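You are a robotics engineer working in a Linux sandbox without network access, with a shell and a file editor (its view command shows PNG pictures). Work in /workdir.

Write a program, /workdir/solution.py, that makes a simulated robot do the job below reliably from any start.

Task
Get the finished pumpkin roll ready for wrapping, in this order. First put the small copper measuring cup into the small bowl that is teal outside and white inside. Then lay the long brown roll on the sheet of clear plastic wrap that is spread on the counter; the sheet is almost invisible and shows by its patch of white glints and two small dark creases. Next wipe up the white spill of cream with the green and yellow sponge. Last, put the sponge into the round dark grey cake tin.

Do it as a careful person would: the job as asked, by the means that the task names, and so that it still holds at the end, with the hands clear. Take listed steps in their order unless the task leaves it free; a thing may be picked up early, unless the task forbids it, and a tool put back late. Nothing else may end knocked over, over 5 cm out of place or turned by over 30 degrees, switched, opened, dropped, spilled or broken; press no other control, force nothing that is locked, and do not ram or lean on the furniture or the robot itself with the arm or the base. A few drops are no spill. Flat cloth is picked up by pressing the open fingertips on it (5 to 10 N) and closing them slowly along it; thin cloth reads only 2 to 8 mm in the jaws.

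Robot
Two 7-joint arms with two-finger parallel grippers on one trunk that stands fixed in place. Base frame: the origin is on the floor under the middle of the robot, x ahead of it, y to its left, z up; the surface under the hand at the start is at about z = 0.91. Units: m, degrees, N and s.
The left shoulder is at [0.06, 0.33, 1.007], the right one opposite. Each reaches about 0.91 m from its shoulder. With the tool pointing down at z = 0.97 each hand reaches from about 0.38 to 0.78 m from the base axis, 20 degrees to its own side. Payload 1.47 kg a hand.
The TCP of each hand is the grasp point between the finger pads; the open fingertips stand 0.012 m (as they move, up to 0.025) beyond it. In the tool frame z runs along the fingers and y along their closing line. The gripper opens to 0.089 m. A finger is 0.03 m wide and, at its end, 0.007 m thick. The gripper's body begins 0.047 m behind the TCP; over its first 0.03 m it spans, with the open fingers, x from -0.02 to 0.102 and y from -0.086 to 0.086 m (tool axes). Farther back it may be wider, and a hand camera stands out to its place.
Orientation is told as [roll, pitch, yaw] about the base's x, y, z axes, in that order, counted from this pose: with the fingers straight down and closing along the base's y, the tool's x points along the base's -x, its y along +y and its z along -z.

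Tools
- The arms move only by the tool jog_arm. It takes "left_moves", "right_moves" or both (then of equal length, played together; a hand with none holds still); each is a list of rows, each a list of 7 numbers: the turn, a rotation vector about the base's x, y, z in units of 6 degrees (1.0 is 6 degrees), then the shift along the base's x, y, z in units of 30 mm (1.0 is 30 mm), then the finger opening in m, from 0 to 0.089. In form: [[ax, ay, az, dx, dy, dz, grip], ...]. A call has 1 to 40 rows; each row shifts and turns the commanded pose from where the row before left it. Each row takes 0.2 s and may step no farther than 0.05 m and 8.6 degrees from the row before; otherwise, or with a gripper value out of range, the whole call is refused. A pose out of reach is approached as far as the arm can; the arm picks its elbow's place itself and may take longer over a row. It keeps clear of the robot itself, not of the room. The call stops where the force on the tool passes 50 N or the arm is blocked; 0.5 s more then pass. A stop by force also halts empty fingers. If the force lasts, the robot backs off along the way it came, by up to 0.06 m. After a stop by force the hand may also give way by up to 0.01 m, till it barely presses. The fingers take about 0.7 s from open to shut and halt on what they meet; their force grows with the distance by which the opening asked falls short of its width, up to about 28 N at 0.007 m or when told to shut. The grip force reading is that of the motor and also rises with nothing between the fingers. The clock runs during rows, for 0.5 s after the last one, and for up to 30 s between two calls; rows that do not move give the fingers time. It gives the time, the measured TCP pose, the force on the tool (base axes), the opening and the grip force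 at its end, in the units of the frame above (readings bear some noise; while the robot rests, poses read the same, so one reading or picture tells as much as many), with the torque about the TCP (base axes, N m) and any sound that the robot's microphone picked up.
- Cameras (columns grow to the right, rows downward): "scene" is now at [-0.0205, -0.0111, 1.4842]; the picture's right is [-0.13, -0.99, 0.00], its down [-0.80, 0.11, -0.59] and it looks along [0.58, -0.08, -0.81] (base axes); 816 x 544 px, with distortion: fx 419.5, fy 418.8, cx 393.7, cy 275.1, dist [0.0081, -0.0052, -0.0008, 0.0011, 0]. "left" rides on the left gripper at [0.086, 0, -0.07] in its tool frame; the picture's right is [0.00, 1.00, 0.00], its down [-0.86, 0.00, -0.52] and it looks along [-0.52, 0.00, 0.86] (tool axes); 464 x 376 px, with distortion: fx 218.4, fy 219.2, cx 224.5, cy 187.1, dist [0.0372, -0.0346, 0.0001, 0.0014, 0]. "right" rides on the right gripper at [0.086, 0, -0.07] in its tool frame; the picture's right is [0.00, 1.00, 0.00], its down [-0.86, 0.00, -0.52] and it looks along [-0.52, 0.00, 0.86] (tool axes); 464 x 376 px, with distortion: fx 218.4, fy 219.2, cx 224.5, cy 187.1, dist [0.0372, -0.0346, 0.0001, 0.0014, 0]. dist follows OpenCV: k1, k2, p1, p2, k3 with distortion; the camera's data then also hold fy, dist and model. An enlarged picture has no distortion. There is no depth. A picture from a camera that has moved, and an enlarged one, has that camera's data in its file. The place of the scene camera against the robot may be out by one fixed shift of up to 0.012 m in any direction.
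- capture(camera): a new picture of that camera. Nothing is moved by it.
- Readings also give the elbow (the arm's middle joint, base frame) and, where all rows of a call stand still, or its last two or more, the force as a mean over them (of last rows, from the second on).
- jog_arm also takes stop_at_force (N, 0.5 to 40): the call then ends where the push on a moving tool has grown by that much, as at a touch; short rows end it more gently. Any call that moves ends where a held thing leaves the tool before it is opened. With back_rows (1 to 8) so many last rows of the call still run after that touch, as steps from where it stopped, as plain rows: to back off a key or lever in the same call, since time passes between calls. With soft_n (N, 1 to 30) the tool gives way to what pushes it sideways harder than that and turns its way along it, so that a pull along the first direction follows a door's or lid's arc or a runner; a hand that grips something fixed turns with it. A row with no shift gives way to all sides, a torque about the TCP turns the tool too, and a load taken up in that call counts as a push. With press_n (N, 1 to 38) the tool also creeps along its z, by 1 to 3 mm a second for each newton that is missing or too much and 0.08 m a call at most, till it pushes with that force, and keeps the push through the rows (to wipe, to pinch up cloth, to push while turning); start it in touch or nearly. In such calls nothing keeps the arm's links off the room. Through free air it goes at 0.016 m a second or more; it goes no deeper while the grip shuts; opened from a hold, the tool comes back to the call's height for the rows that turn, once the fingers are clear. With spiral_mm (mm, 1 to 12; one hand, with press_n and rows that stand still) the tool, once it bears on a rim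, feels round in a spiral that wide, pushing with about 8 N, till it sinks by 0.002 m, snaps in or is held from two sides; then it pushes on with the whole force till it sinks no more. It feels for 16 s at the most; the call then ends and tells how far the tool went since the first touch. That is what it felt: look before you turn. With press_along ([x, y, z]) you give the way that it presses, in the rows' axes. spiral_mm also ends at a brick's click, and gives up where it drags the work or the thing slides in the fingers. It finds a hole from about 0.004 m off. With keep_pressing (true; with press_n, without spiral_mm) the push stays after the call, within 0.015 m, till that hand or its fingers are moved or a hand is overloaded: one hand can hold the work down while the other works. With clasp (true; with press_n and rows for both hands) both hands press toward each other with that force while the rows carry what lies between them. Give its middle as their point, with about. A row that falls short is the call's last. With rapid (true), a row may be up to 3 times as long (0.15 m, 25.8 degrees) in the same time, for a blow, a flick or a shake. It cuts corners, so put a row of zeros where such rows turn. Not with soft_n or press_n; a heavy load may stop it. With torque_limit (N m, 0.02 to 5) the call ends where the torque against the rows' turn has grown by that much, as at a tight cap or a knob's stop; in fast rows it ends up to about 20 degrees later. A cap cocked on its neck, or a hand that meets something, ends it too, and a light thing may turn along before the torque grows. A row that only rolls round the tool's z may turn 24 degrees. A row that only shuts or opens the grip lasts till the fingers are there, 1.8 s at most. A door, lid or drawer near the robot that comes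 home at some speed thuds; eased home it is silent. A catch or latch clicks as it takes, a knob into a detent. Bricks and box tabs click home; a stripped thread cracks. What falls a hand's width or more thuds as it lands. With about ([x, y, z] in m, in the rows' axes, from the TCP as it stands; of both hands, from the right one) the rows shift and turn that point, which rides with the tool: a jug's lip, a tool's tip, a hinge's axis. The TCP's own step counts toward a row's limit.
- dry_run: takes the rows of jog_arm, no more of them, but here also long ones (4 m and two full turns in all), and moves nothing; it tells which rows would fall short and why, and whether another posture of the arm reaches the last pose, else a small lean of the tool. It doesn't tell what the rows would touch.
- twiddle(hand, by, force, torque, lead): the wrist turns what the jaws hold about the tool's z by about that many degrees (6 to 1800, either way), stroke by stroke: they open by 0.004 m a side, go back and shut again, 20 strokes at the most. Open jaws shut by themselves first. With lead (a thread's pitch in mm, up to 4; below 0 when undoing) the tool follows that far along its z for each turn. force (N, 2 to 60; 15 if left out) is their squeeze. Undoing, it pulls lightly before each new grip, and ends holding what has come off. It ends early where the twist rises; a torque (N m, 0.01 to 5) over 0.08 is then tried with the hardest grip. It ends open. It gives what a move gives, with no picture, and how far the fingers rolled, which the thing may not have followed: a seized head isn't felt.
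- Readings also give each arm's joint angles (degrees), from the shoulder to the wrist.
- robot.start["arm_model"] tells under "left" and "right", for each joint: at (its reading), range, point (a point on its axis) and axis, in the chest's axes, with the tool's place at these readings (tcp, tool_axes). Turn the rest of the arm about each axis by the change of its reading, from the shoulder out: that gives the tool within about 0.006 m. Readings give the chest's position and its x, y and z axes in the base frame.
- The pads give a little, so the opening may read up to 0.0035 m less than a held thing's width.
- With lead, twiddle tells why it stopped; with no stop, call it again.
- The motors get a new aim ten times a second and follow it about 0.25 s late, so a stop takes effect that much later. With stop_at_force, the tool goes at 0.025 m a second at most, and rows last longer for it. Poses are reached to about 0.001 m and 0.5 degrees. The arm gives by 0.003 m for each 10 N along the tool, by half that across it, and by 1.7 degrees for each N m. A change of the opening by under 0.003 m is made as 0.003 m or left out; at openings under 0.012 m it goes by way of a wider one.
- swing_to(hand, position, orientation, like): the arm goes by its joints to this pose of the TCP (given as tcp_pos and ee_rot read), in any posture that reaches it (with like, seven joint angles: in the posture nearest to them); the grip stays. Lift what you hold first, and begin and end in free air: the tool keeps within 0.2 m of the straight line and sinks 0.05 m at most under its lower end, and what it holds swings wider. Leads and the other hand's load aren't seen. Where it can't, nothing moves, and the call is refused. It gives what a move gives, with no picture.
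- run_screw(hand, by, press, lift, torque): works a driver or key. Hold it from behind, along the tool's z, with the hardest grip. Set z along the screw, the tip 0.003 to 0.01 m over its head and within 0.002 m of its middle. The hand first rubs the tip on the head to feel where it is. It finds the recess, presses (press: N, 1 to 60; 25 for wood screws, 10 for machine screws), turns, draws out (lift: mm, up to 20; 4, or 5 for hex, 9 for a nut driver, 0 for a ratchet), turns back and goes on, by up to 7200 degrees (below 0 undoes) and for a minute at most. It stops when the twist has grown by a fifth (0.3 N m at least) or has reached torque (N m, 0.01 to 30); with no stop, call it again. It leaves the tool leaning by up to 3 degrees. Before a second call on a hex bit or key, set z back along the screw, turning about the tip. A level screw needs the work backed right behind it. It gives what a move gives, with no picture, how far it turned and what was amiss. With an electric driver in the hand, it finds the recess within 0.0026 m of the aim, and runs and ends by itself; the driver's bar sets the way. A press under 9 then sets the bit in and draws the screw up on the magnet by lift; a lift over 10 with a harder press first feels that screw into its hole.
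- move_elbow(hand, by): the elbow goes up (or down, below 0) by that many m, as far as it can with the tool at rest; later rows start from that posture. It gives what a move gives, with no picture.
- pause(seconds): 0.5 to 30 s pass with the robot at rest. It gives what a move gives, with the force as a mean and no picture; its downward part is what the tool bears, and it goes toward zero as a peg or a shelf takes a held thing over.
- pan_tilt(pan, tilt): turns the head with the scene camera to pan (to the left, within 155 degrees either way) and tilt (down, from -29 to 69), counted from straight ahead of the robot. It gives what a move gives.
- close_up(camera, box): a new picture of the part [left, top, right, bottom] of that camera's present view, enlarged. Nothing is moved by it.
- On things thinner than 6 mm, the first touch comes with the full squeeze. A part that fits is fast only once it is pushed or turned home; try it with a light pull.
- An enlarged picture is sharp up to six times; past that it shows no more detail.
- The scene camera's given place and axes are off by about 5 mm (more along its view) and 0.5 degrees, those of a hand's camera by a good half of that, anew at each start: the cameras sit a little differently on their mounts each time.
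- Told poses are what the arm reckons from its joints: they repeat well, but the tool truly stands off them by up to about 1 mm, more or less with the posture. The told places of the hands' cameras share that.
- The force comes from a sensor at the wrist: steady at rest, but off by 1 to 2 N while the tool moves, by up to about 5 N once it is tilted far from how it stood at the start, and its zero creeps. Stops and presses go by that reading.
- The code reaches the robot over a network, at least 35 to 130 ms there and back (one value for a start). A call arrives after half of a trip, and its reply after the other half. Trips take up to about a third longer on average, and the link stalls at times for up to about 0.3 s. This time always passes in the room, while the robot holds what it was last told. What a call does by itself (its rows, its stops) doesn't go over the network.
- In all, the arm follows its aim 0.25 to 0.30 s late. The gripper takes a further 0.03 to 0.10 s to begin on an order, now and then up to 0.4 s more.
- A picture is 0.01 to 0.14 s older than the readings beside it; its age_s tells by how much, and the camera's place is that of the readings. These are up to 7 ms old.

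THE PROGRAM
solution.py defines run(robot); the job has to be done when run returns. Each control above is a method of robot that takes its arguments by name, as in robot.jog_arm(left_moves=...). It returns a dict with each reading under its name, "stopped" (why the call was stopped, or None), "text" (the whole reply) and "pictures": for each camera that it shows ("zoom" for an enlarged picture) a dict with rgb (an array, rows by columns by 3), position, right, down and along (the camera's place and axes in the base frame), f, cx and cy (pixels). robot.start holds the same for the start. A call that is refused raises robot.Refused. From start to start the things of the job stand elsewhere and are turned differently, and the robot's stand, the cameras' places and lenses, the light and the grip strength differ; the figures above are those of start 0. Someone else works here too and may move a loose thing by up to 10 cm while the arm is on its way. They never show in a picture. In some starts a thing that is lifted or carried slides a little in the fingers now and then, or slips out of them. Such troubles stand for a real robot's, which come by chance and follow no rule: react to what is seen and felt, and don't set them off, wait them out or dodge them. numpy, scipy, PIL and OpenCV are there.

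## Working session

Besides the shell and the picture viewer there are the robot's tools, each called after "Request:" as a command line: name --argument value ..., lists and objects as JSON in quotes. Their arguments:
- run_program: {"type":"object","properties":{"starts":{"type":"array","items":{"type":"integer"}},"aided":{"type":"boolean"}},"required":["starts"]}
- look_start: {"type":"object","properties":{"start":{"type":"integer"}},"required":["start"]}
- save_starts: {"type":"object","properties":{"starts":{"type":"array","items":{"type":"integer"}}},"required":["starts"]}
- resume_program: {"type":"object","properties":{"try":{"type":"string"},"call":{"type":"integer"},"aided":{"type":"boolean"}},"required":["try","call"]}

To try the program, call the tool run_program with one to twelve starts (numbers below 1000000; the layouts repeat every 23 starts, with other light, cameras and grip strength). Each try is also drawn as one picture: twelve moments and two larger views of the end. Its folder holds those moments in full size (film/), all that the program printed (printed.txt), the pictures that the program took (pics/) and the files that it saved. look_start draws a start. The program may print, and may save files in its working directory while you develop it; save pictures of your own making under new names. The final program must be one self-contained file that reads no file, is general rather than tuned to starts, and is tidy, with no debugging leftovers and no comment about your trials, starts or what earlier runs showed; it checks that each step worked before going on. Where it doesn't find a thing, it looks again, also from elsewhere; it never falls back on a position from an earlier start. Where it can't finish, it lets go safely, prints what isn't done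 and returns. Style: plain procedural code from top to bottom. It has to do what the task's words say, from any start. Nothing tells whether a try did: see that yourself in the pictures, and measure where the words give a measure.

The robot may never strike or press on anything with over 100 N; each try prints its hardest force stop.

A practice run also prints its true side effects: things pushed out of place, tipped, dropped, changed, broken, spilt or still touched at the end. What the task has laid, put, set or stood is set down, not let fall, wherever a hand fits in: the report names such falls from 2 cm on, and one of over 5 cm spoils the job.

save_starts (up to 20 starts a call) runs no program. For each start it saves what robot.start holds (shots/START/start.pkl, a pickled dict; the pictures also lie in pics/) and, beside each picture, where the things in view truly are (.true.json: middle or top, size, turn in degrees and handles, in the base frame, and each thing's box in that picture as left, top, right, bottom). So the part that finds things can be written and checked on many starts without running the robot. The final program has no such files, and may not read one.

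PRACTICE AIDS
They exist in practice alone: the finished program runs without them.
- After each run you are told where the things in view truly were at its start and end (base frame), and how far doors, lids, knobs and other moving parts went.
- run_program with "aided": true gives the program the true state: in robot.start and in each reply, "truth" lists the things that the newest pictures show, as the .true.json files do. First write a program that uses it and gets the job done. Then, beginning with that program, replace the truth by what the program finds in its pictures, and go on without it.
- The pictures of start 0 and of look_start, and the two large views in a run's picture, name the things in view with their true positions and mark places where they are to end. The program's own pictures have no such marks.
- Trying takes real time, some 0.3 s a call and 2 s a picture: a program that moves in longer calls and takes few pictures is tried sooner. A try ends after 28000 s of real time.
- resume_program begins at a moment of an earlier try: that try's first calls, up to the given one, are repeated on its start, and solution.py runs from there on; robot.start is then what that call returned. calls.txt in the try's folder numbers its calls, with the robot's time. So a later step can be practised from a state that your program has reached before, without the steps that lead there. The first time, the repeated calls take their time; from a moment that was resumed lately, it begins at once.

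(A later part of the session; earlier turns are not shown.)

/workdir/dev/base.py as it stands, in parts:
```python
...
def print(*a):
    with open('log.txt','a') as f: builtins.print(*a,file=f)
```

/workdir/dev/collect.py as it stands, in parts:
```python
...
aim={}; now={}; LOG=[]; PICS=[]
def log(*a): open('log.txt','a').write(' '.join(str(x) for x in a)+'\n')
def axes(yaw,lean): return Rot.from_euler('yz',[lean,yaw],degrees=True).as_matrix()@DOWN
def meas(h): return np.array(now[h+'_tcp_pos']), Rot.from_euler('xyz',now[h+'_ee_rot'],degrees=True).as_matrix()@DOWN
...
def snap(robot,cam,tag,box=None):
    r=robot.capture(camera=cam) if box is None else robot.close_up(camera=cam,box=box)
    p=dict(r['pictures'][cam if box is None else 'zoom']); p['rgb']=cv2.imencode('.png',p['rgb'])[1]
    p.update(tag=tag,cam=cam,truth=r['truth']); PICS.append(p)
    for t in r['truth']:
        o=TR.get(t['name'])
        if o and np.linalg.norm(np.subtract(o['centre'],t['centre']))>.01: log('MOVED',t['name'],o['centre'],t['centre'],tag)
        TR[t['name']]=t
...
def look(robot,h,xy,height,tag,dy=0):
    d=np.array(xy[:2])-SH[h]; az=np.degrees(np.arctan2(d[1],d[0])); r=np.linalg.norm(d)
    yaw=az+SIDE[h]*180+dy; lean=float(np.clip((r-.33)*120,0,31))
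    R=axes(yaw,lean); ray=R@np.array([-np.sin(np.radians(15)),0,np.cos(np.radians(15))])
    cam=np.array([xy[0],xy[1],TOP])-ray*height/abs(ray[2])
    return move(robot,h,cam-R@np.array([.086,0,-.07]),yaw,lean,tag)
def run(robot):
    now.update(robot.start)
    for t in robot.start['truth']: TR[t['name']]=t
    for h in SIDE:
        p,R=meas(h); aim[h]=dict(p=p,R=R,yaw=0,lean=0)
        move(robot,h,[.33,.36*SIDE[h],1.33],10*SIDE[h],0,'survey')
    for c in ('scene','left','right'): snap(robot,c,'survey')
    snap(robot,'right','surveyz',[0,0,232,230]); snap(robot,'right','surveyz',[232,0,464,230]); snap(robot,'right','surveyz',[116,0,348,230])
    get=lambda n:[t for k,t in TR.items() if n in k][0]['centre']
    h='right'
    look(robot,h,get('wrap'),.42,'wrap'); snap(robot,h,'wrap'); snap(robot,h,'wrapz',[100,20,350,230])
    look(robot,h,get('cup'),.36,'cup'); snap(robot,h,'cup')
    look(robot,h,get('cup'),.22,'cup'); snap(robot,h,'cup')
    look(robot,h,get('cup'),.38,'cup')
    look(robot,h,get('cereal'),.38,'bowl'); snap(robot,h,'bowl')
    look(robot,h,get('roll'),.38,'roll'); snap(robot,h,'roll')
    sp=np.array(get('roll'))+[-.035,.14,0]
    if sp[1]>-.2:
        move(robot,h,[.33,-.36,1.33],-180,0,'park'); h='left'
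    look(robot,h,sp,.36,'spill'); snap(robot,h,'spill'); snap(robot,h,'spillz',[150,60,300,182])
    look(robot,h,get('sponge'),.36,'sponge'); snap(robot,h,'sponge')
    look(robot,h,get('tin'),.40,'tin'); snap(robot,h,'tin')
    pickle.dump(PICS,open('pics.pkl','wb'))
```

Request:
run_program --starts '[1,2,5,8,10,12,14,17]' --aided true

```text
start 1: the program ran to its end; ended at 12 s after 33 calls; force stops 0; side effects: sponge was laid on the spill, not wiped over it; picture: runs/008_start1/film.png
truly, at the start (base frame, m): copper measuring cup middle [0.433, -0.484, 0.925], turned -7.0 degrees; cereal bowl middle [0.68, -0.27, 0.944], turned -90.0 degrees; pumpkin roll middle [0.38, -0.161, 0.946]; plastic wrap sheet middle [0.425, -0.396, 0.91], its own corners [[0.245, -0.245, 0.91], [0.312, -0.495, 0.91], [0.605, -0.545, 0.91], [0.536, -0.327, 0.91]], 96% lying open; sponge middle [0.28, 0.093, 0.926]; cake tin middle [0.309, 0.329, 0.947], turned -20.0 degrees; tap lever middle [0.545, -0.093, 0.967], turned to 0.0 degrees (shut 0.0, open 55.0)
truly, at the end (base frame, m): copper measuring cup middle [0.433, -0.484, 0.925], turned -7.0 degrees; cereal bowl middle [0.68, -0.27, 0.944], turned -90.0 degrees; pumpkin roll middle [0.38, -0.161, 0.946]; plastic wrap sheet middle [0.425, -0.396, 0.91], its own corners [[0.245, -0.245, 0.91], [0.312, -0.495, 0.91], [0.605, -0.545, 0.91], [0.536, -0.327, 0.91]], 96% lying open; sponge middle [0.28, 0.093, 0.926]; cake tin middle [0.309, 0.329, 0.947], turned -20.0 degrees
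truly, parts that move: tap lever turns from 0 (shut) to 55 (open) degrees: 0 at the start, 0 to 0 on the way, 0 at the end

start 2: the program ran to its end; ended at 27 s after 40 calls; force stops 0; side effects: sponge was laid on the spill, not wiped over it; picture: runs/008_start2/film.png
truly, at the start (base frame, m): copper measuring cup middle [0.391, -0.413, 0.925], turned 128.0 degrees; cereal bowl middle [0.64, -0.157, 0.944], turned -179.0 degrees; pumpkin roll middle [0.38, -0.161, 0.946]; plastic wrap sheet middle [0.425, -0.396, 0.91], its own corners [[0.245, -0.245, 0.91], [0.312, -0.495, 0.91], [0.605, -0.545, 0.91], [0.536, -0.327, 0.91]], 96% lying open; sponge middle [0.298, 0.253, 0.926]; cake tin middle [0.485, 0.186, 0.947], turned 98.0 degrees; tap lever middle [0.545, -0.093, 0.967], turned to 0.0 degrees (shut 0.0, open 55.0)
truly, at the end (base frame, m): copper measuring cup middle [0.391, -0.413, 0.925], turned 128.0 degrees; cereal bowl middle [0.64, -0.157, 0.944], turned -179.0 degrees; pumpkin roll middle [0.38, -0.161, 0.946]; plastic wrap sheet middle [0.425, -0.396, 0.91], its own corners [[0.245, -0.245, 0.91], [0.312, -0.495, 0.91], [0.605, -0.545, 0.91], [0.536, -0.327, 0.91]], 96% lying open; sponge middle [0.298, 0.253, 0.926]; cake tin middle [0.485, 0.186, 0.947], turned 98.0 degrees; tap lever middle [0.545, -0.093, 0.967], turned to 0.0 degrees (shut 0.0, open 55.0)
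truly, parts that move: tap lever turns from 0 (shut) to 55 (open) degrees: 0 at the start, 0 to 0 on the way, 0 at the end

start 5: the program ran to its end; ended at 8 s after 29 calls; force stops 0; side effects: sponge was laid on the spill, not wiped over it; picture: runs/008_start5/film.png
truly, at the start (base frame, m): copper measuring cup middle [0.329, -0.767, 0.925], turned -170.0 degrees; cereal bowl middle [0.73, -0.62, 0.944], turned -90.0 degrees; pumpkin roll middle [0.43, -0.511, 0.946]; plastic wrap sheet middle [0.475, -0.746, 0.91], its own corners [[0.295, -0.595, 0.91], [0.362, -0.845, 0.91], [0.655, -0.895, 0.91], [0.586, -0.677, 0.91]], 96% lying open; sponge middle [0.318, -0.029, 0.926]; cake tin middle [0.514, -0.056, 0.947], turned 0.0 degrees
truly, at the end (base frame, m): copper measuring cup middle [0.329, -0.767, 0.925], turned -170.0 degrees; cereal bowl middle [0.73, -0.62, 0.944], turned -90.0 degrees; pumpkin roll middle [0.43, -0.511, 0.946]; plastic wrap sheet middle [0.475, -0.746, 0.91], its own corners [[0.295, -0.595, 0.91], [0.362, -0.845, 0.91], [0.655, -0.895, 0.91], [0.586, -0.677, 0.91]], 96% lying open; sponge middle [0.318, -0.029, 0.926]; cake tin middle [0.514, -0.056, 0.947], turned 0.0 degrees

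start 8: the program ran to its end; ended at 27 s after 40 calls; force stops 0; side effects: sponge was laid on the spill, not wiped over it; picture: runs/008_start8/film.png
truly, at the start (base frame, m): copper measuring cup middle [0.328, -0.314, 0.925], turned -165.0 degrees; cereal bowl middle [0.665, -0.098, 0.944], turned -83.0 degrees; pumpkin roll middle [0.38, -0.111, 0.946]; plastic wrap sheet middle [0.425, -0.346, 0.91], its own corners [[0.245, -0.195, 0.91], [0.312, -0.445, 0.91], [0.605, -0.495, 0.91], [0.536, -0.277, 0.91]], 96% lying open; sponge middle [0.255, 0.155, 0.926]; cake tin middle [0.448, 0.418, 0.947], turned -86.0 degrees; tap lever middle [0.545, -0.043, 0.967], turned to 0.0 degrees (shut 0.0, open 55.0)
truly, at the end (base frame, m): copper measuring cup middle [0.328, -0.314, 0.925], turned -165.0 degrees; cereal bowl middle [0.665, -0.098, 0.944], turned -83.0 degrees; pumpkin roll middle [0.38, -0.111, 0.946]; plastic wrap sheet middle [0.425, -0.346, 0.91], its own corners [[0.245, -0.195, 0.91], [0.312, -0.445, 0.91], [0.605, -0.495, 0.91], [0.536, -0.277, 0.91]], 96% lying open; sponge middle [0.255, 0.155, 0.926]; cake tin middle [0.448, 0.418, 0.947], turned -86.0 degrees
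truly, parts that move: tap lever turns from 0 (shut) to 55 (open) degrees: 0 at the start, 0 to 0 on the way, 0 at the end

start 10: the program ran to its end; ended at 32 s after 40 calls; force stops 0; side effects: sponge was laid on the spill, not wiped over it; picture: runs/008_start10/film.png
truly, at the start (base frame, m): copper measuring cup middle [0.25, -0.317, 0.925], turned 151.0 degrees; cereal bowl middle [0.686, -0.225, 0.944], turned -90.0 degrees; pumpkin roll middle [0.38, -0.161, 0.946]; plastic wrap sheet middle [0.425, -0.396, 0.91], its own corners [[0.245, -0.245, 0.91], [0.312, -0.495, 0.91], [0.605, -0.545, 0.91], [0.536, -0.327, 0.91]], 96% lying open; sponge middle [0.244, 0.203, 0.926]; cake tin middle [0.489, 0.331, 0.947], turned -116.0 degrees; tap lever middle [0.545, -0.093, 0.967], turned to 0.0 degrees (shut 0.0, open 55.0)
truly, at the end (base frame, m): copper measuring cup middle [0.25, -0.317, 0.925], turned 151.0 degrees; cereal bowl middle [0.686, -0.225, 0.944], turned -90.0 degrees; pumpkin roll middle [0.38, -0.161, 0.946]; plastic wrap sheet middle [0.425, -0.396, 0.91], its own corners [[0.245, -0.245, 0.91], [0.312, -0.495, 0.91], [0.605, -0.545, 0.91], [0.536, -0.327, 0.91]], 96% lying open; sponge middle [0.244, 0.203, 0.926]; cake tin middle [0.489, 0.331, 0.947], turned -116.0 degrees
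truly, parts that move: tap lever turns from 0 (shut) to 55 (open) degrees: 0 at the start, 0 to 0 on the way, 0 at the end

start 12: the program ran to its end; ended at 14 s after 33 calls; force stops 0; side effects: sponge was laid on the spill, not wiped over it; picture: runs/008_start12/film.png
truly, at the start (base frame, m): copper measuring cup middle [0.405, -0.532, 0.925], turned 21.0 degrees; cereal bowl middle [0.68, -0.27, 0.944], turned -90.0 degrees; pumpkin roll middle [0.38, -0.161, 0.946]; plastic wrap sheet middle [0.425, -0.396, 0.91], its own corners [[0.245, -0.245, 0.91], [0.312, -0.495, 0.91], [0.605, -0.545, 0.91], [0.536, -0.327, 0.91]], 96% lying open; sponge middle [0.445, 0.083, 0.926]; cake tin middle [0.433, 0.357, 0.947], turned 116.0 degrees; tap lever middle [0.545, -0.093, 0.967], turned to 0.0 degrees (shut 0.0, open 55.0)
truly, at the end (base frame, m): copper measuring cup middle [0.405, -0.532, 0.925], turned 21.0 degrees; cereal bowl middle [0.68, -0.27, 0.944], turned -90.0 degrees; pumpkin roll middle [0.38, -0.161, 0.946]; plastic wrap sheet middle [0.425, -0.396, 0.91], its own corners [[0.245, -0.245, 0.91], [0.312, -0.495, 0.91], [0.605, -0.545, 0.91], [0.536, -0.327, 0.91]], 96% lying open; sponge middle [0.445, 0.083, 0.926]; cake tin middle [0.433, 0.357, 0.947], turned 116.0 degrees
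truly, parts that move: tap lever turns from 0 (shut) to 55 (open) degrees: 0 at the start, 0 to 0 on the way, 0 at the end

start 14: the program ran to its end; ended at 30 s after 40 calls; force stops 0; side effects: sponge was laid on the spill, not wiped over it; picture: runs/008_start14/film.png
truly, at the start (base frame, m): copper measuring cup middle [0.56, -0.474, 0.925], turned 125.0 degrees; cereal bowl middle [0.686, -0.216, 0.944], turned -177.0 degrees; pumpkin roll middle [0.38, -0.161, 0.946]; plastic wrap sheet middle [0.425, -0.396, 0.91], its own corners [[0.245, -0.245, 0.91], [0.312, -0.495, 0.91], [0.605, -0.545, 0.91], [0.536, -0.327, 0.91]], 96% lying open; sponge middle [0.3, 0.1, 0.926]; cake tin middle [0.343, 0.266, 0.947], turned 178.0 degrees; tap lever middle [0.545, -0.093, 0.967], turned to 0.0 degrees (shut 0.0, open 55.0)
truly, at the end (base frame, m): copper measuring cup middle [0.56, -0.474, 0.925], turned 125.0 degrees; cereal bowl middle [0.686, -0.216, 0.944], turned -177.0 degrees; pumpkin roll middle [0.38, -0.161, 0.946]; plastic wrap sheet middle [0.425, -0.396, 0.91], its own corners [[0.245, -0.245, 0.91], [0.312, -0.495, 0.91], [0.605, -0.545, 0.91], [0.536, -0.327, 0.91]], 96% lying open; sponge middle [0.3, 0.1, 0.926]; cake tin middle [0.343, 0.266, 0.947], turned 178.0 degrees
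truly, parts that move: tap lever turns from 0 (shut) to 55 (open) degrees: 0 at the start, 0 to 0 on the way, 0 at the end

start 17: the program ran to its end; ended at 9 s after 29 calls; force stops 0; side effects: sponge was laid on the spill, not wiped over it; picture: runs/008_start17/film.png
truly, at the start (base frame, m): copper measuring cup middle [0.368, -0.865, 0.925], turned 141.0 degrees; cereal bowl middle [0.667, -0.542, 0.944], turned -99.0 degrees; pumpkin roll middle [0.38, -0.561, 0.946]; plastic wrap sheet middle [0.425, -0.796, 0.91], its own corners [[0.245, -0.645, 0.91], [0.312, -0.895, 0.91], [0.605, -0.945, 0.91], [0.536, -0.727, 0.91]], 96% lying open; sponge middle [0.241, -0.133, 0.926]; cake tin middle [0.497, -0.22, 0.947], turned 167.0 degrees
truly, at the end (base frame, m): copper measuring cup middle [0.368, -0.865, 0.925], turned 141.0 degrees; cereal bowl middle [0.667, -0.542, 0.944], turned -99.0 degrees; pumpkin roll middle [0.38, -0.561, 0.946]; plastic wrap sheet middle [0.425, -0.796, 0.91], its own corners [[0.245, -0.645, 0.91], [0.312, -0.895, 0.91], [0.605, -0.945, 0.91], [0.536, -0.727, 0.91]], 96% lying open; sponge middle [0.241, -0.133, 0.926]; cake tin middle [0.497, -0.22, 0.947], turned 167.0 degrees; tap lever middle [0.545, -0.493, 0.967], turned to 0.0 degrees (shut 0.0, open 55.0)
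truly, parts that move: tap lever turns from 0 (shut) to 55 (open) degrees: 0 at the start, 0 to 0 on the way, 0 at the end
```

```bash
cd /workdir; grep -h -E "DRY|MOVED" runs/008*/log.txt | cut -c1-330; cat runs/008_start17/log.txt runs/008_start10/log.txt | cut -c1-200
```

```text
DRY wrap [ 0.42  -0.395  1.253] -190 5 right hand would fall short: row 8, 9, 10, 11, 12, 13, 14, 15, 16, 17, 18, 19, 20, 21, 22, 23 (row 8: the arm would meet the robot's body; short by 0.005 m and 8.0 degrees; another posture of the arm reaches the last pose)
DRY cup [ 0.4   -0.471  1.188] -202 9 right hand would fall short: row 9, 10, 11, 12, 13, 14, 15, 16, 17, 18, 19, 20, 21, 22, 23, 24, 25 (row 9: the arm would meet the robot's body; short by 0.006 m and 6.0 degrees; another posture of the arm reaches the last pose)
DRY cup [ 0.386 -0.465  1.048] -202 9 right hand would fall short: row 11, 12, 13, 14, 15, 16, 17, 18, 19, 20, 21, 22, 23, 24, 25 (row 11: the arm would meet the robot's body; short by 0.012 m and 8.0 degrees; another posture of the arm reaches the last pose)
DRY cup [ 0.402 -0.471  1.208] -202 9 right hand would fall short: row 9, 10, 11, 12, 13, 14, 15, 16, 17, 18, 19, 20, 21, 22, 23, 24, 25 (row 9: the arm would meet the robot's body; short by 0.007 m and 8.0 degrees; another posture of the arm reaches the last pose)
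DRY bowl [ 0.534 -0.284  1.186] -174 31 right hand would fall short: row 6, 7, 8, 9, 10, 11, 12, 13, 14, 15, 16, 17, 18, 19, 20, 21 (row 6: the arm would meet the robot's body; short by 0.012 m and 8.0 degrees; another posture of the arm reaches the last pose)
DRY roll [ 0.375 -0.164  1.214] -152 4 right hand would fall short: row 6, 7, 8, 9, 10, 11, 12, 13, 14, 15, 16, 17, 18 (row 6: the arm would meet the robot's body; short by 0.003 m and 2.0 degrees; another posture of the arm reaches the last pose)
DRY park [ 0.33 -0.36  1.33] -180 0 right hand would fall short: row 7, 8, 9, 10, 11, 12, 13, 14, 15, 16, 17, 18, 19, 20, 21, 22 (row 7: the arm would meet the robot's body; short by 0.0 m and 4.0 degrees; another posture of the arm reaches the last pose)
DRY wrap [ 0.42  -0.395  1.253] -190 5 right hand would fall short: row 8, 9, 10, 11, 12, 13, 14, 15, 16, 17, 18, 19, 20, 21, 22, 23 (row 8: the arm would meet the robot's body; short by 0.005 m and 8.0 degrees; another posture of the arm reaches the last pose)
DRY cup [ 0.376 -0.515  1.188] -210 8 right hand would fall short: row 10, 11, 12, 13, 14, 15, 16, 17, 18, 19, 20, 21, 22, 23, 24, 25, 26 (row 10: the arm would meet the robot's body; short by 0.008 m and 8.0 degrees; another posture of the arm reaches the last pose)
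DRY cup [ 0.362 -0.507  1.048] -210 8 right hand would fall short: row 11, 12, 13, 14, 15, 16, 17, 18, 19, 20, 21, 22, 23, 24, 25, 26 (row 11: the arm would meet the robot's body; short by 0.004 m and 2.0 degrees; another posture of the arm reaches the last pose)
DRY cup [ 0.378 -0.516  1.208] -210 8 right hand would fall short: row 9, 10, 11, 12, 13, 14, 15, 16, 17, 18, 19, 20, 21, 22, 23, 24, 25, 26 (row 9: the arm would meet the robot's body; short by 0.005 m and 5.0 degrees; another posture of the arm reaches the last pose)
DRY bowl [ 0.534 -0.284  1.186] -174 31 right hand would fall short: row 6, 7, 8, 9, 10, 11, 12, 13, 14, 15, 16, 17, 18, 19, 20, 21 (row 6: the arm would meet the robot's body; short by 0.012 m and 8.0 degrees; another posture of the arm reaches the last pose)
DRY roll [ 0.375 -0.164  1.214] -152 4 right hand would fall short: row 6, 7, 8, 9, 10, 11, 12, 13, 14, 15, 16, 17, 18 (row 6: the arm would meet the robot's body; short by 0.003 m and 2.0 degrees; another posture of the arm reaches the last pose)
DRY park [ 0.33 -0.36  1.33] -180 0 right hand would fall short: row 7, 8, 9, 10, 11, 12, 13, 14, 15, 16, 17, 18, 19, 20, 21, 22 (row 7: the arm would meet the robot's body; short by 0.0 m and 4.0 degrees; another posture of the arm reaches the last pose)
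DRY wrap [ 0.328 -0.672  1.226] -232 31 right hand would fall short: row 9, 10, 11, 12, 13, 14, 15, 16, 17, 18, 19, 20, 21, 22, 23, 24, 25, 26, 27, 28, 29 (row 9: the arm would meet the robot's body; short by 0.009 m and 6.0 degrees; another posture of the arm reaches the last pose)
DRY cup [ 0.298 -0.743  1.166] -240 31 right hand would fall short: row 10, 11, 12, 13, 14, 15, 16, 17, 18, 19, 20, 21, 22, 23, 24, 25, 26, 27, 28, 29, 30 (row 10: the arm would meet the robot's body; short by 0.003 m and 2.0 degrees; another posture of the arm reaches the last pose)
DRY cup [ 0.318 -0.778  1.026] -240 31 right hand would fall short: row 12, 13, 14, 15, 16, 17, 18, 19, 20, 21, 22, 23, 24, 25, 26, 27, 28, 29, 30 (row 12: the arm would meet the robot's body; short by 0.009 m and 4.0 degrees; another posture of the arm reaches the last pose)
DRY cup [ 0.295 -0.738  1.186] -240 31 right hand would fall short: row 10, 11, 12, 13, 14, 15, 16, 17, 18, 19, 20, 21, 22, 23, 24, 25, 26, 27, 28, 29, 30 (row 10: the arm would meet the robot's body; short by 0.008 m and 4.0 degrees; another posture of the arm reaches the last pose)
DRY bowl [ 0.529 -0.494  1.186] -199 31 right hand would fall short: row 7, 8, 9, 10, 11, 12, 13, 14, 15, 16, 17, 18, 19, 20, 21, 22, 23, 24 (row 7: the arm would meet the robot's body; short by 0.012 m and 8.0 degrees; another posture of the arm reaches the last pose)
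DRY roll [ 0.358 -0.545  1.209] -216 8 right hand would fall short: row 9, 10, 11, 12, 13, 14, 15, 16, 17, 18, 19, 20, 21, 22, 23, 24, 25, 26 (row 9: the arm would meet the robot's body; short by 0.004 m and 3.0 degrees; another posture of the arm reaches the last pose)
DRY spill [ 0.355 -0.424  1.2  ] -198 0 right hand would fall short: row 9, 10, 11, 12, 13, 14, 15, 16, 17, 18, 19, 20, 21, 22, 23, 24 (row 9: the arm would meet the robot's body; short by 0.003 m and 3.0 degrees; another posture of the arm reaches the last pose)
DRY sponge [ 0.248 -0.125  1.2  ] -133 0 right hand would fall short: row 7, 8, 9, 10, 11, 12, 13, 14, 15, 16 (row 7: the arm would meet the robot's body; short by 0.007 m and 3.0 degrees; another posture of the arm reaches the last pose)
DRY tin [ 0.437 -0.235  1.221] -166 14 right hand would fall short: row 6, 7, 8, 9, 10, 11, 12, 13, 14, 15, 16, 17, 18, 19, 20 (row 6: the arm would meet the robot's body; short by 0.005 m and 4.0 degrees; another posture of the arm reaches the last pose)
DRY wrap [ 0.364 -0.634  1.226] -225 31 right hand would fall short: row 8, 9, 10, 11, 12, 13, 14, 15, 16, 17, 18, 19, 20, 21, 22, 23, 24, 25, 26, 27, 28 (row 8: the arm would meet the robot's body; short by 0.004 m and 3.0 degrees; another posture of the arm reaches the last pose)
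DRY cup [ 0.278 -0.684  1.173] -238 22 right hand would fall short: row 11, 12, 13, 14, 15, 16, 17, 18, 19, 20, 21, 22, 23, 24, 25, 26, 27, 28, 29 (row 11: the arm would meet the robot's body; short by 0.012 m and 7.0 degrees; another posture of the arm reaches the last pose)
DRY cup [ 0.287 -0.698  1.033] -238 22 right hand would fall short: row 13, 14, 15, 16, 17, 18, 19, 20, 21, 22, 23, 24, 25, 26, 27, 28, 29 (row 13: the arm would meet the robot's body; short by 0.016 m and 8.0 degrees; another posture of the arm reaches the last pose)
DRY cup [ 0.277 -0.682  1.193] -238 22 right hand would fall short: row 10, 11, 12, 13, 14, 15, 16, 17, 18, 19, 20, 21, 22, 23, 24, 25, 26, 27, 28, 29 (row 10: the arm would meet the robot's body; short by 0.004 m and 2.0 degrees; another posture of the arm reaches the last pose)
DRY bowl [ 0.595 -0.562  1.186] -203 31 right hand would fall short: row 7, 8, 9, 10, 11, 12, 13, 14, 15, 16, 17, 18, 19, 20, 21, 22, 23, 24, 25 (row 7: the arm would meet the robot's body; short by 0.015 m and 8.0 degrees; another posture of the arm reaches the last pose)
DRY roll [ 0.396 -0.494  1.206] -206 10 right hand would fall short: row 9, 10, 11, 12, 13, 14, 15, 16, 17, 18, 19, 20, 21, 22, 23, 24, 25 (row 9: the arm would meet the robot's body; short by 0.008 m and 8.0 degrees; another posture of the arm reaches the last pose)
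DRY spill [ 0.4   -0.372  1.199] -187 1 right hand would fall short: row 9, 10, 11, 12, 13, 14, 15, 16, 17, 18, 19, 20, 21, 22, 23 (row 9: the arm would meet the robot's body; short by 0.007 m and 8.0 degrees; another posture of the arm reaches the last pose)
DRY sponge [ 0.298 -0.053  1.189] -131 8 right hand would fall short: row 6, 7, 8, 9, 10, 11, 12, 13, 14, 15, 16 (row 6: the arm would meet the robot's body; short by 0.012 m and 4.0 degrees; another posture of the arm reaches the last pose)
DRY tin [ 0.417 -0.115  1.211] -149 24 right hand would fall short: row 5, 6, 7, 8, 9, 10, 11, 12, 13, 14, 15, 16, 17, 18 (row 5: the arm would meet the robot's body; short by 0.005 m and 2.0 degrees; another posture of the arm reaches the last pose)
survey left [0.33 0.36 1.33] 10 0 err [-0.1  0.4 -0.5] 0.5 [23.9, -16.2, -19.1, 66.4, -6.4, 129.0, -168.8] [0.036, 0.359, 1.302] None 2.8
survey right [ 0.33 -0.36  1.33] -10 0 err [0.3 0.5 0.4] 0.4 [-83.8, -25.3, 39.2, 64.4, 21.7, 133.8, 157.7] [0.0832, -0.238, 1.2891] None 6.0
DRY wrap [ 0.328 -0.672  1.226] -232 31 right hand would fall short: row 9, 10, 11, 12, 13, 14, 15, 16, 17, 18, 19, 20, 21, 22, 23, 24, 25, 26, 27, 28, 29 (row 9: the arm would meet the robot's body; 
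DRY cup [ 0.298 -0.743  1.166] -240 31 right hand would fall short: row 10, 11, 12, 13, 14, 15, 16, 17, 18, 19, 20, 21, 22, 23, 24, 25, 26, 27, 28, 29, 30 (row 10: the arm would meet the robot's body;
DRY cup [ 0.318 -0.778  1.026] -240 31 right hand would fall short: row 12, 13, 14, 15, 16, 17, 18, 19, 20, 21, 22, 23, 24, 25, 26, 27, 28, 29, 30 (row 12: the arm would meet the robot's body; short b
DRY cup [ 0.295 -0.738  1.186] -240 31 right hand would fall short: row 10, 11, 12, 13, 14, 15, 16, 17, 18, 19, 20, 21, 22, 23, 24, 25, 26, 27, 28, 29, 30 (row 10: the arm would meet the robot's body;
DRY bowl [ 0.529 -0.494  1.186] -199 31 right hand would fall short: row 7, 8, 9, 10, 11, 12, 13, 14, 15, 16, 17, 18, 19, 20, 21, 22, 23, 24 (row 7: the arm would meet the robot's body; short by 0.012
DRY roll [ 0.358 -0.545  1.209] -216 8 right hand would fall short: row 9, 10, 11, 12, 13, 14, 15, 16, 17, 18, 19, 20, 21, 22, 23, 24, 25, 26 (row 9: the arm would meet the robot's body; short by 0.00
DRY spill [ 0.355 -0.424  1.2  ] -198 0 right hand would fall short: row 9, 10, 11, 12, 13, 14, 15, 16, 17, 18, 19, 20, 21, 22, 23, 24 (row 9: the arm would meet the robot's body; short by 0.003 m and
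DRY sponge [ 0.248 -0.125  1.2  ] -133 0 right hand would fall short: row 7, 8, 9, 10, 11, 12, 13, 14, 15, 16 (row 7: the arm would meet the robot's body; short by 0.007 m and 3.0 degrees; another pos
DRY tin [ 0.437 -0.235  1.221] -166 14 right hand would fall short: row 6, 7, 8, 9, 10, 11, 12, 13, 14, 15, 16, 17, 18, 19, 20 (row 6: the arm would meet the robot's body; short by 0.005 m and 4.0 deg
survey left [0.33 0.36 1.33] 10 0 err [ 0.1  0.  -0.1] 0.4 [28.7, -16.8, -21.8, 66.4, -7.6, 129.0, -167.2] [0.0358, 0.3649, 1.3021] None 2.4
survey right [ 0.33 -0.36  1.33] -10 0 err [0.1 1.2 0. ] 0.1 [69.0, -25.3, -38.0, 65.3, -21.0, 132.9, -150.9] [0.059, -0.423, 1.2899] None 4.0
wrap right [ 0.42  -0.395  1.253] -190 5 err [-0.1  0.3 -1.1] 0.2 [26.7, -18.1, -26.1, 85.7, -9.3, 105.5, 9.0] [0.0291, -0.371, 1.3] None 10.4
cup right [ 0.26  -0.316  1.2  ] -176 0 err [-0.7  1.  -1.1] 0.2 [28.5, -46.2, -10.0, 113.7, -7.8, 111.8, 14.8] [-0.09, -0.4219, 1.2469] None 12.7
cup right [ 0.223 -0.319  1.06 ] -176 0 err [-0.8  1.  -1.6] 0.2 [25.8, -65.9, -9.8, 146.1, -9.1, 99.5, 16.5] [-0.158, -0.445, 1.174] None 14.5
cup right [ 0.266 -0.316  1.22 ] -176 0 err [ 0.   0.9 -1.2] 0.2 [27.9, -42.9, -10.0, 108.4, -7.3, 113.9, 13.8] [-0.078, -0.4141, 1.2571] None 16.5
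bowl right [ 0.541 -0.249  1.186] -170 31 err [ 0.3  0.8 -1. ] 0.3 [33.0, -21.1, -18.6, 113.0, -10.5, 56.5, 7.9] [0.02, -0.3759, 1.2982] None 18.9
roll right [ 0.375 -0.164  1.214] -152 4 err [-0.2  1.  -0.9] 0.4 [39.8, -20.6, -8.1, 97.0, -3.4, 99.3, 3.3] [0.0229, -0.3709, 1.3001] None 21.2
park right [ 0.33 -0.36  1.33] -180 0 err [ 0.3  1.1 -1.3] 0.2 [30.2, -17.3, -22.2, 67.0, -8.1, 128.7, 3.7] [0.0351, -0.3682, 1.301] None 23.4
spill left [0.305 0.028 1.181] 129 15 err [-0.5  0.8 -0.2] 0.3 [9.6, -31.3, 27.2, 110.8, 17.9, 83.1, -15.4] [-0.055, 0.3249, 1.2821] None 27.2
sponge left [0.253 0.197 1.2  ] 145 0 err [-0.9  0.6  0.2] 0.5 [5.5, -41.8, 13.5, 111.1, 10.0, 109.3, -15.7] [-0.098, 0.3329, 1.2591] None 29.4
tin left [0.441 0.331 1.224] 180 12 err [ 0.1  1.2 -0.1] 0.3 [-8.2, -22.0, 5.4, 99.0, 2.7, 91.2, -2.4] [-0.0001, 0.3161, 1.298] None 31.5
```

```bash
cd /workdir; python3 -c "
import pickle
for s in list(range(0,40,2))+[5,17]:
    d=pickle.load(open(f'shots/{s}/start.pkl','rb'))
    print(s,[round(x) for x in d['left_joint angles']],[round(x) for x in d['right_joint angles']])
"
cat > dev/kin.py <<'E'
import pickle, numpy as np
from scipy.spatial.transform import Rotation as Rot
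from scipy.optimize import least_squares
M=pickle.load(open('/workdir/shots/0/start.pkl','rb'))['arm_model']
DOWN=np.diag([-1.,1,-1])
def fk(h,q):
    m=M[h]; R=np.eye(3); t=np.zeros(3); P=[]
    for a,p,ax,v in zip(m['at'],m['point'],m['axis'],q):
        P.append(R@p+t+[0,0,1.007])
        r=Rot.from_rotvec(np.array(ax)/np.linalg.norm(ax)*np.radians(v-a)).as_matrix(); p=np.array(p)
        t=R@(p-r@p)+t; R=R@r
    return R@m['tcp']+t+[0,0,1.007], R@np.array(m['tool_axes']).T, P
def axes(yaw,lean): return Rot.from_euler('yz',[lean,yaw+180],degrees=True).as_matrix()@DOWN
def ik(h,p,R,q0=(0,-20,0,90,0,100,0)):
    lo,hi=np.array(M[h]['range']).T
    def f(q):
        a,b,_=fk(h,q); return np.r_[(a-p)*1000,Rot.from_matrix(b@R.T).as_rotvec(degrees=True)*5,.02*q[2]]
    s=least_squares(f,q0,bounds=(lo,hi)); return s.x,np.linalg.norm(s.fun[:6])
if __name__=='__main__':
    for h,s in(('left',1),('right',-1)):
        q,e=ik(h,np.array([.36,.36*s,1.3]),axes(0,15)); print(h,q.round(),e)
    for lean in (0,10,20,30):
        for z in (.95,1.05,1.2):
            ok=[r for r in np.arange(.12,.85,.02) if ik('right',np.array([.06+r,-.33,z]),axes(0,lean))[1]<1]
            print(lean,z,round(min(ok),2),round(max(ok),2))
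E
python3 dev/kin.py
```

```text
0 [37, -14, 9, 97, 2, 97, -134] [94, -43, -35, 82, -32, 131, -135]
2 [43, -13, 5, 96, 1, 97, -132] [55, -38, -27, 99, -18, 115, -155]
4 [56, -14, -17, 96, -4, 97, -141] [62, -41, -29, 99, -21, 116, -150]
6 [41, -12, 4, 83, 1, 109, -135] [-60, -40, 28, 99, 20, 116, 152]
8 [33, -7, 3, 82, 0, 105, -144] [64, -19, -24, 90, -8, 108, -141]
10 [38, -11, -1, 94, 0, 97, -143] [71, -32, -26, 89, -15, 119, -138]
12 [48, 16, -7, 42, 2, 122, -138] [-64, -7, 4, 80, 0, 107, 120]
14 [40, -15, 7, 98, 2, 97, -134] [74, -35, -24, 83, -18, 128, -137]
16 [38, -7, 7, 71, 1, 116, -135] [53, -38, -26, 100, -17, 114, -155]
18 [61, -14, -23, 82, -6, 111, -143] [67, -43, -30, 99, -23, 118, -147]
20 [43, -13, 4, 96, 1, 97, -132] [53, -38, -26, 100, -17, 114, -156]
22 [29, -11, 12, 75, 2, 116, -138] [66, -28, -25, 99, -12, 106, -140]
24 [39, 1, 5, 82, 0, 98, -136] [61, -40, -28, 99, -20, 116, -151]
26 [39, -12, 5, 82, 1, 110, -136] [-60, -40, 28, 99, 20, 116, 152]
28 [51, -6, 2, 89, 0, 97, -128] [-68, -23, -2, 90, -1, 113, 110]
30 [40, -8, 4, 72, 1, 117, -136] [72, -30, -26, 89, -15, 118, -139]
32 [38, -13, 6, 83, 1, 110, -136] [78, -34, -27, 84, -18, 125, -136]
34 [51, 22, -12, 33, 6, 126, -137] [66, -47, -21, 107, -17, 117, -137]
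36 [45, -11, -2, 71, 0, 120, -137] [55, -38, -27, 99, -18, 115, -154]
38 [40, -9, -3, 85, 0, 104, -143] [99, -44, -51, 86, -38, 119, -143]
5 [49, -4, 4, 87, 0, 97, -127] [-86, -8, -2, 85, 0, 103, 92]
17 [38, 2, 8, 80, 0, 98, -135] [-86, -9, -2, 86, 0, 103, 92]
left [ -7. -30.  -0.  91.   2. 104.  -7.] 4.757095018513978e-13
right [ -7. -30.  -0.  91.   2. 104.  -7.] 5.384819216878355e-13
0 0.95 0.12 0.68
0 1.05 0.12 0.64
0 1.2 0.12 0.54
10 0.95 0.12 0.74
10 1.05 0.12 0.7
10 1.2 0.12 0.6
20 0.95 0.14 0.78
20 1.05 0.12 0.74
20 1.2 0.12 0.66
30 0.95 0.12 0.82
30 1.05 0.12 0.8
30 1.2 0.12 0.72
```

```bash
cd /workdir; python3 - <<'E'
s=open('dev/collect.py').read()
s=s.replace("[lean,yaw],degrees","[lean,yaw+180],degrees").replace("yaw=az+SIDE[h]*180+dy","yaw=az+dy")
a=s.index("        p,R=meas(h); aim[h]"); b=s.index("    for c in ('scene'")
s=s[:a]+"""        p,R=meas(h); dz=max(0,1.3-p[2])
        now.update(robot.jog_arm(**{h+'_moves':[[0,0,0,0,0,dz/4/.03,.089]]*4}))
    for h in SIDE:
        R=axes(0,10); p=[.42,.36*SIDE[h],1.33]
        r=robot.swing_to(hand=h,position=p,orientation=[float(v) for v in Rot.from_matrix(R@DOWN).as_euler('xyz',degrees=True)],like=[0,-20,0,80,0,100,0]); now.update(r)
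        log('swing',h,r[h+'_tcp_pos'],r[h+'_ee_rot'],r[h+'_joint angles'],r['stopped'],r['time'])
        aim[h]=dict(p=np.array(p),R=R,yaw=0,lean=10)
"""+s[b:]
s=s.replace("[.33,-.36,1.33],-180,0,'park'","[.42,-.36,1.33],0,10,'park'")
s=s.replace("snap(robot,'right','surveyz',[0,0,232,230]); snap(robot,'right','surveyz',[232,0,464,230]); snap(robot,'right','surveyz',[116,0,348,230])","snap(robot,'right','surveyz',[116,20,348,230])")
open('dev/collect.py','w').write(s)
E
cp dev/collect.py solution.py; rm -rf runs/008*
```

```text
(no output)
```

Request:
run_program --starts '[1,2,5,6,8,10,12,14,17,20]' --aided true

```text
start 1: the program ran to its end; ended at 28 s after 38 calls; force stops 0; side effects: sponge was laid on the spill, not wiped over it; picture: runs/009_start1/film.png
truly, at the start (base frame, m): copper measuring cup middle [0.433, -0.484, 0.925], turned -7.0 degrees; cereal bowl middle [0.68, -0.27, 0.944], turned -90.0 degrees; pumpkin roll middle [0.38, -0.161, 0.946]; plastic wrap sheet middle [0.425, -0.396, 0.91], its own corners [[0.245, -0.245, 0.91], [0.312, -0.495, 0.91], [0.605, -0.545, 0.91], [0.536, -0.327, 0.91]], 96% lying open; sponge middle [0.28, 0.093, 0.926]; cake tin middle [0.309, 0.329, 0.947], turned -20.0 degrees; tap lever middle [0.545, -0.093, 0.967], turned to 0.0 degrees (shut 0.0, open 55.0)
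truly, at the end (base frame, m): copper measuring cup middle [0.433, -0.484, 0.925], turned -7.0 degrees; cereal bowl middle [0.68, -0.27, 0.944], turned -90.0 degrees; pumpkin roll middle [0.38, -0.161, 0.946]; plastic wrap sheet middle [0.425, -0.396, 0.91], its own corners [[0.245, -0.245, 0.91], [0.312, -0.495, 0.91], [0.605, -0.545, 0.91], [0.536, -0.327, 0.91]], 96% lying open; sponge middle [0.28, 0.093, 0.926]; cake tin middle [0.309, 0.329, 0.947], turned -20.0 degrees
truly, parts that move: tap lever turns from 0 (shut) to 55 (open) degrees: 0 at the start, 0 to 0 on the way, 0 at the end

start 2: the program ran to its end; ended at 28 s after 38 calls; force stops 0; side effects: sponge was laid on the spill, not wiped over it; picture: runs/009_start2/film.png
truly, at the start (base frame, m): copper measuring cup middle [0.391, -0.413, 0.925], turned 128.0 degrees; cereal bowl middle [0.64, -0.157, 0.944], turned -179.0 degrees; pumpkin roll middle [0.38, -0.161, 0.946]; plastic wrap sheet middle [0.425, -0.396, 0.91], its own corners [[0.245, -0.245, 0.91], [0.312, -0.495, 0.91], [0.605, -0.545, 0.91], [0.536, -0.327, 0.91]], 96% lying open; sponge middle [0.298, 0.253, 0.926]; cake tin middle [0.485, 0.186, 0.947], turned 98.0 degrees; tap lever middle [0.545, -0.093, 0.967], turned to 0.0 degrees (shut 0.0, open 55.0)
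truly, at the end (base frame, m): copper measuring cup middle [0.391, -0.413, 0.925], turned 128.0 degrees; cereal bowl middle [0.64, -0.157, 0.944], turned -179.0 degrees; pumpkin roll middle [0.38, -0.161, 0.946]; plastic wrap sheet middle [0.425, -0.396, 0.91], its own corners [[0.245, -0.245, 0.91], [0.312, -0.495, 0.91], [0.605, -0.545, 0.91], [0.536, -0.327, 0.91]], 96% lying open; sponge middle [0.298, 0.253, 0.926]; cake tin middle [0.485, 0.186, 0.947], turned 98.0 degrees; tap lever middle [0.545, -0.093, 0.967], turned to 0.0 degrees (shut 0.0, open 55.0)
truly, parts that move: tap lever turns from 0 (shut) to 55 (open) degrees: 0 at the start, 0 to 0 on the way, 0 at the end

start 5: the program ran to its end; ended at 28 s after 36 calls; force stops 0; side effects: sponge was laid on the spill, not wiped over it; picture: runs/009_start5/film.png
truly, at the start (base frame, m): copper measuring cup middle [0.329, -0.767, 0.925], turned -170.0 degrees; cereal bowl middle [0.73, -0.62, 0.944], turned -90.0 degrees; pumpkin roll middle [0.43, -0.511, 0.946]; plastic wrap sheet middle [0.475, -0.746, 0.91], its own corners [[0.295, -0.595, 0.91], [0.362, -0.845, 0.91], [0.655, -0.895, 0.91], [0.586, -0.677, 0.91]], 96% lying open; sponge middle [0.318, -0.029, 0.926]; cake tin middle [0.514, -0.056, 0.947], turned 0.0 degrees
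truly, at the end (base frame, m): copper measuring cup middle [0.329, -0.767, 0.925], turned -170.0 degrees; cereal bowl middle [0.73, -0.62, 0.944], turned -90.0 degrees; pumpkin roll middle [0.43, -0.511, 0.946]; plastic wrap sheet middle [0.475, -0.746, 0.91], its own corners [[0.295, -0.595, 0.91], [0.362, -0.845, 0.91], [0.655, -0.895, 0.91], [0.586, -0.677, 0.91]], 96% lying open; sponge middle [0.318, -0.029, 0.926]; cake tin middle [0.514, -0.056, 0.947], turned 0.0 degrees; tap lever middle [0.595, -0.443, 0.967], turned to 0.0 degrees (shut 0.0, open 55.0)
truly, parts that move: tap lever turns from 0 (shut) to 55 (open) degrees: 0 at the start, 0 to 0 on the way, 0 at the end

start 6: the program ran to its end; ended at 31 s after 38 calls; force stops 0; side effects: sponge was laid on the spill, not wiped over it; picture: runs/009_start6/film.png
truly, at the start (base frame, m): copper measuring cup middle [0.512, -0.468, 0.925], turned 105.0 degrees; cereal bowl middle [0.68, -0.22, 0.944], turned -90.0 degrees; pumpkin roll middle [0.38, -0.111, 0.946]; plastic wrap sheet middle [0.425, -0.346, 0.91], its own corners [[0.245, -0.195, 0.91], [0.312, -0.445, 0.91], [0.605, -0.495, 0.91], [0.536, -0.277, 0.91]], 96% lying open; sponge middle [0.267, 0.228, 0.926]; cake tin middle [0.46, 0.392, 0.947], turned 166.0 degrees; tap lever middle [0.545, -0.043, 0.967], turned to 0.0 degrees (shut 0.0, open 55.0)
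truly, at the end (base frame, m): copper measuring cup middle [0.512, -0.468, 0.925], turned 105.0 degrees; cereal bowl middle [0.68, -0.22, 0.944], turned -90.0 degrees; pumpkin roll middle [0.38, -0.111, 0.946]; plastic wrap sheet middle [0.425, -0.346, 0.91], its own corners [[0.245, -0.195, 0.91], [0.312, -0.445, 0.91], [0.605, -0.495, 0.91], [0.536, -0.277, 0.91]], 96% lying open; sponge middle [0.267, 0.228, 0.926]; cake tin middle [0.46, 0.392, 0.947], turned 166.0 degrees
truly, parts that move: tap lever turns from 0 (shut) to 55 (open) degrees: 0 at the start, 0 to 0 on the way, 0 at the end

start 8: the program ran to its end; ended at 30 s after 38 calls; force stops 0; side effects: sponge was laid on the spill, not wiped over it; picture: runs/009_start8/film.png
truly, at the start (base frame, m): copper measuring cup middle [0.328, -0.314, 0.925], turned -165.0 degrees; cereal bowl middle [0.665, -0.098, 0.944], turned -83.0 degrees; pumpkin roll middle [0.38, -0.111, 0.946]; plastic wrap sheet middle [0.425, -0.346, 0.91], its own corners [[0.245, -0.195, 0.91], [0.312, -0.445, 0.91], [0.605, -0.495, 0.91], [0.536, -0.277, 0.91]], 96% lying open; sponge middle [0.255, 0.155, 0.926]; cake tin middle [0.448, 0.418, 0.947], turned -86.0 degrees; tap lever middle [0.545, -0.043, 0.967], turned to 0.0 degrees (shut 0.0, open 55.0)
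truly, at the end (base frame, m): copper measuring cup middle [0.328, -0.314, 0.925], turned -165.0 degrees; cereal bowl middle [0.665, -0.098, 0.944], turned -83.0 degrees; pumpkin roll middle [0.38, -0.111, 0.946]; plastic wrap sheet middle [0.425, -0.346, 0.91], its own corners [[0.245, -0.195, 0.91], [0.312, -0.445, 0.91], [0.605, -0.495, 0.91], [0.536, -0.277, 0.91]], 96% lying open; sponge middle [0.255, 0.155, 0.926]; cake tin middle [0.448, 0.418, 0.947], turned -86.0 degrees
truly, parts that move: tap lever turns from 0 (shut) to 55 (open) degrees: 0 at the start, 0 to 0 on the way, 0 at the end

start 10: the program ran to its end; ended at 33 s after 38 calls; force stops 0; side effects: sponge was laid on the spill, not wiped over it; picture: runs/009_start10/film.png
truly, at the start (base frame, m): copper measuring cup middle [0.25, -0.317, 0.925], turned 151.0 degrees; cereal bowl middle [0.686, -0.225, 0.944], turned -90.0 degrees; pumpkin roll middle [0.38, -0.161, 0.946]; plastic wrap sheet middle [0.425, -0.396, 0.91], its own corners [[0.245, -0.245, 0.91], [0.312, -0.495, 0.91], [0.605, -0.545, 0.91], [0.536, -0.327, 0.91]], 96% lying open; sponge middle [0.244, 0.203, 0.926]; cake tin middle [0.489, 0.331, 0.947], turned -116.0 degrees; tap lever middle [0.545, -0.093, 0.967], turned to 0.0 degrees (shut 0.0, open 55.0)
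truly, at the end (base frame, m): copper measuring cup middle [0.25, -0.317, 0.925], turned 151.0 degrees; cereal bowl middle [0.686, -0.225, 0.944], turned -90.0 degrees; pumpkin roll middle [0.38, -0.161, 0.946]; plastic wrap sheet middle [0.425, -0.396, 0.91], its own corners [[0.245, -0.245, 0.91], [0.312, -0.495, 0.91], [0.605, -0.545, 0.91], [0.536, -0.327, 0.91]], 96% lying open; sponge middle [0.244, 0.203, 0.926]; cake tin middle [0.489, 0.331, 0.947], turned -116.0 degrees
truly, parts that move: tap lever turns from 0 (shut) to 55 (open) degrees: 0 at the start, 0 to 0 on the way, 0 at the end

start 12: the program ran to its end; ended at 28 s after 38 calls; force stops 0; side effects: sponge was laid on the spill, not wiped over it; picture: runs/009_start12/film.png
truly, at the start (base frame, m): copper measuring cup middle [0.405, -0.532, 0.925], turned 21.0 degrees; cereal bowl middle [0.68, -0.27, 0.944], turned -90.0 degrees; pumpkin roll middle [0.38, -0.161, 0.946]; plastic wrap sheet middle [0.425, -0.396, 0.91], its own corners [[0.245, -0.245, 0.91], [0.312, -0.495, 0.91], [0.605, -0.545, 0.91], [0.536, -0.327, 0.91]], 96% lying open; sponge middle [0.445, 0.083, 0.926]; cake tin middle [0.433, 0.357, 0.947], turned 116.0 degrees; tap lever middle [0.545, -0.093, 0.967], turned to 0.0 degrees (shut 0.0, open 55.0)
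truly, at the end (base frame, m): copper measuring cup middle [0.405, -0.532, 0.925], turned 21.0 degrees; cereal bowl middle [0.68, -0.27, 0.944], turned -90.0 degrees; pumpkin roll middle [0.38, -0.161, 0.946]; plastic wrap sheet middle [0.425, -0.396, 0.91], its own corners [[0.245, -0.245, 0.91], [0.312, -0.495, 0.91], [0.605, -0.545, 0.91], [0.536, -0.327, 0.91]], 96% lying open; sponge middle [0.445, 0.083, 0.926]; cake tin middle [0.433, 0.357, 0.947], turned 116.0 degrees
truly, parts that move: tap lever turns from 0 (shut) to 55 (open) degrees: 0 at the start, 0 to 0 on the way, 0 at the end

start 14: the program ran to its end; ended at 32 s after 38 calls; force stops 0; side effects: sponge was laid on the spill, not wiped over it; picture: runs/009_start14/film.png
truly, at the start (base frame, m): copper measuring cup middle [0.56, -0.474, 0.925], turned 125.0 degrees; cereal bowl middle [0.686, -0.216, 0.944], turned -177.0 degrees; pumpkin roll middle [0.38, -0.161, 0.946]; plastic wrap sheet middle [0.425, -0.396, 0.91], its own corners [[0.245, -0.245, 0.91], [0.312, -0.495, 0.91], [0.605, -0.545, 0.91], [0.536, -0.327, 0.91]], 96% lying open; sponge middle [0.3, 0.1, 0.926]; cake tin middle [0.343, 0.266, 0.947], turned 178.0 degrees; tap lever middle [0.545, -0.093, 0.967], turned to 0.0 degrees (shut 0.0, open 55.0)
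truly, at the end (base frame, m): copper measuring cup middle [0.56, -0.474, 0.925], turned 125.0 degrees; cereal bowl middle [0.686, -0.216, 0.944], turned -177.0 degrees; pumpkin roll middle [0.38, -0.161, 0.946]; plastic wrap sheet middle [0.425, -0.396, 0.91], its own corners [[0.245, -0.245, 0.91], [0.312, -0.495, 0.91], [0.605, -0.545, 0.91], [0.536, -0.327, 0.91]], 96% lying open; sponge middle [0.3, 0.1, 0.926]; cake tin middle [0.343, 0.266, 0.947], turned 178.0 degrees
truly, parts that move: tap lever turns from 0 (shut) to 55 (open) degrees: 0 at the start, 0 to 0 on the way, 0 at the end

start 17: the program ran to its end; ended at 29 s after 36 calls; force stops 0; side effects: sponge was laid on the spill, not wiped over it; picture: runs/009_start17/film.png
truly, at the start (base frame, m): copper measuring cup middle [0.368, -0.865, 0.925], turned 141.0 degrees; cereal bowl middle [0.667, -0.542, 0.944], turned -99.0 degrees; pumpkin roll middle [0.38, -0.561, 0.946]; plastic wrap sheet middle [0.425, -0.796, 0.91], its own corners [[0.245, -0.645, 0.91], [0.312, -0.895, 0.91], [0.605, -0.945, 0.91], [0.536, -0.727, 0.91]], 96% lying open; sponge middle [0.241, -0.133, 0.926]; cake tin middle [0.497, -0.22, 0.947], turned 167.0 degrees
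truly, at the end (base frame, m): copper measuring cup middle [0.368, -0.865, 0.925], turned 141.0 degrees; cereal bowl middle [0.667, -0.542, 0.944], turned -99.0 degrees; pumpkin roll middle [0.38, -0.561, 0.946]; plastic wrap sheet middle [0.425, -0.796, 0.91], its own corners [[0.245, -0.645, 0.91], [0.312, -0.895, 0.91], [0.605, -0.945, 0.91], [0.536, -0.727, 0.91]], 96% lying open; sponge middle [0.241, -0.133, 0.926]; cake tin middle [0.497, -0.22, 0.947], turned 167.0 degrees; tap lever middle [0.545, -0.493, 0.967], turned to 0.0 degrees (shut 0.0, open 55.0)
truly, parts that move: tap lever turns from 0 (shut) to 55 (open) degrees: 0 at the start, 0 to 0 on the way, 0 at the end

start 20: the program ran to its end; ended at 34 s after 38 calls; force stops 0; side effects: sponge was laid on the spill, not wiped over it; picture: runs/009_start20/film.png
truly, at the start (base frame, m): copper measuring cup middle [0.465, -0.529, 0.925], turned 100.0 degrees; cereal bowl middle [0.68, -0.27, 0.944], turned -90.0 degrees; pumpkin roll middle [0.38, -0.161, 0.946]; plastic wrap sheet middle [0.425, -0.396, 0.91], its own corners [[0.245, -0.245, 0.91], [0.312, -0.495, 0.91], [0.605, -0.545, 0.91], [0.536, -0.327, 0.91]], 96% lying open; sponge middle [0.278, 0.224, 0.926]; cake tin middle [0.424, 0.41, 0.947], turned -2.0 degrees; tap lever middle [0.545, -0.093, 0.967], turned to 0.0 degrees (shut 0.0, open 55.0)
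truly, at the end (base frame, m): copper measuring cup middle [0.465, -0.529, 0.925], turned 100.0 degrees; cereal bowl middle [0.68, -0.27, 0.944], turned -90.0 degrees; pumpkin roll middle [0.38, -0.161, 0.946]; plastic wrap sheet middle [0.425, -0.396, 0.91], its own corners [[0.245, -0.245, 0.91], [0.312, -0.495, 0.91], [0.605, -0.545, 0.91], [0.536, -0.327, 0.91]], 96% lying open; sponge middle [0.278, 0.224, 0.926]; cake tin middle [0.424, 0.41, 0.947], turned -2.0 degrees
truly, parts that move: tap lever turns from 0 (shut) to 55 (open) degrees: 0 at the start, 0 to 0 on the way, 0 at the end
```

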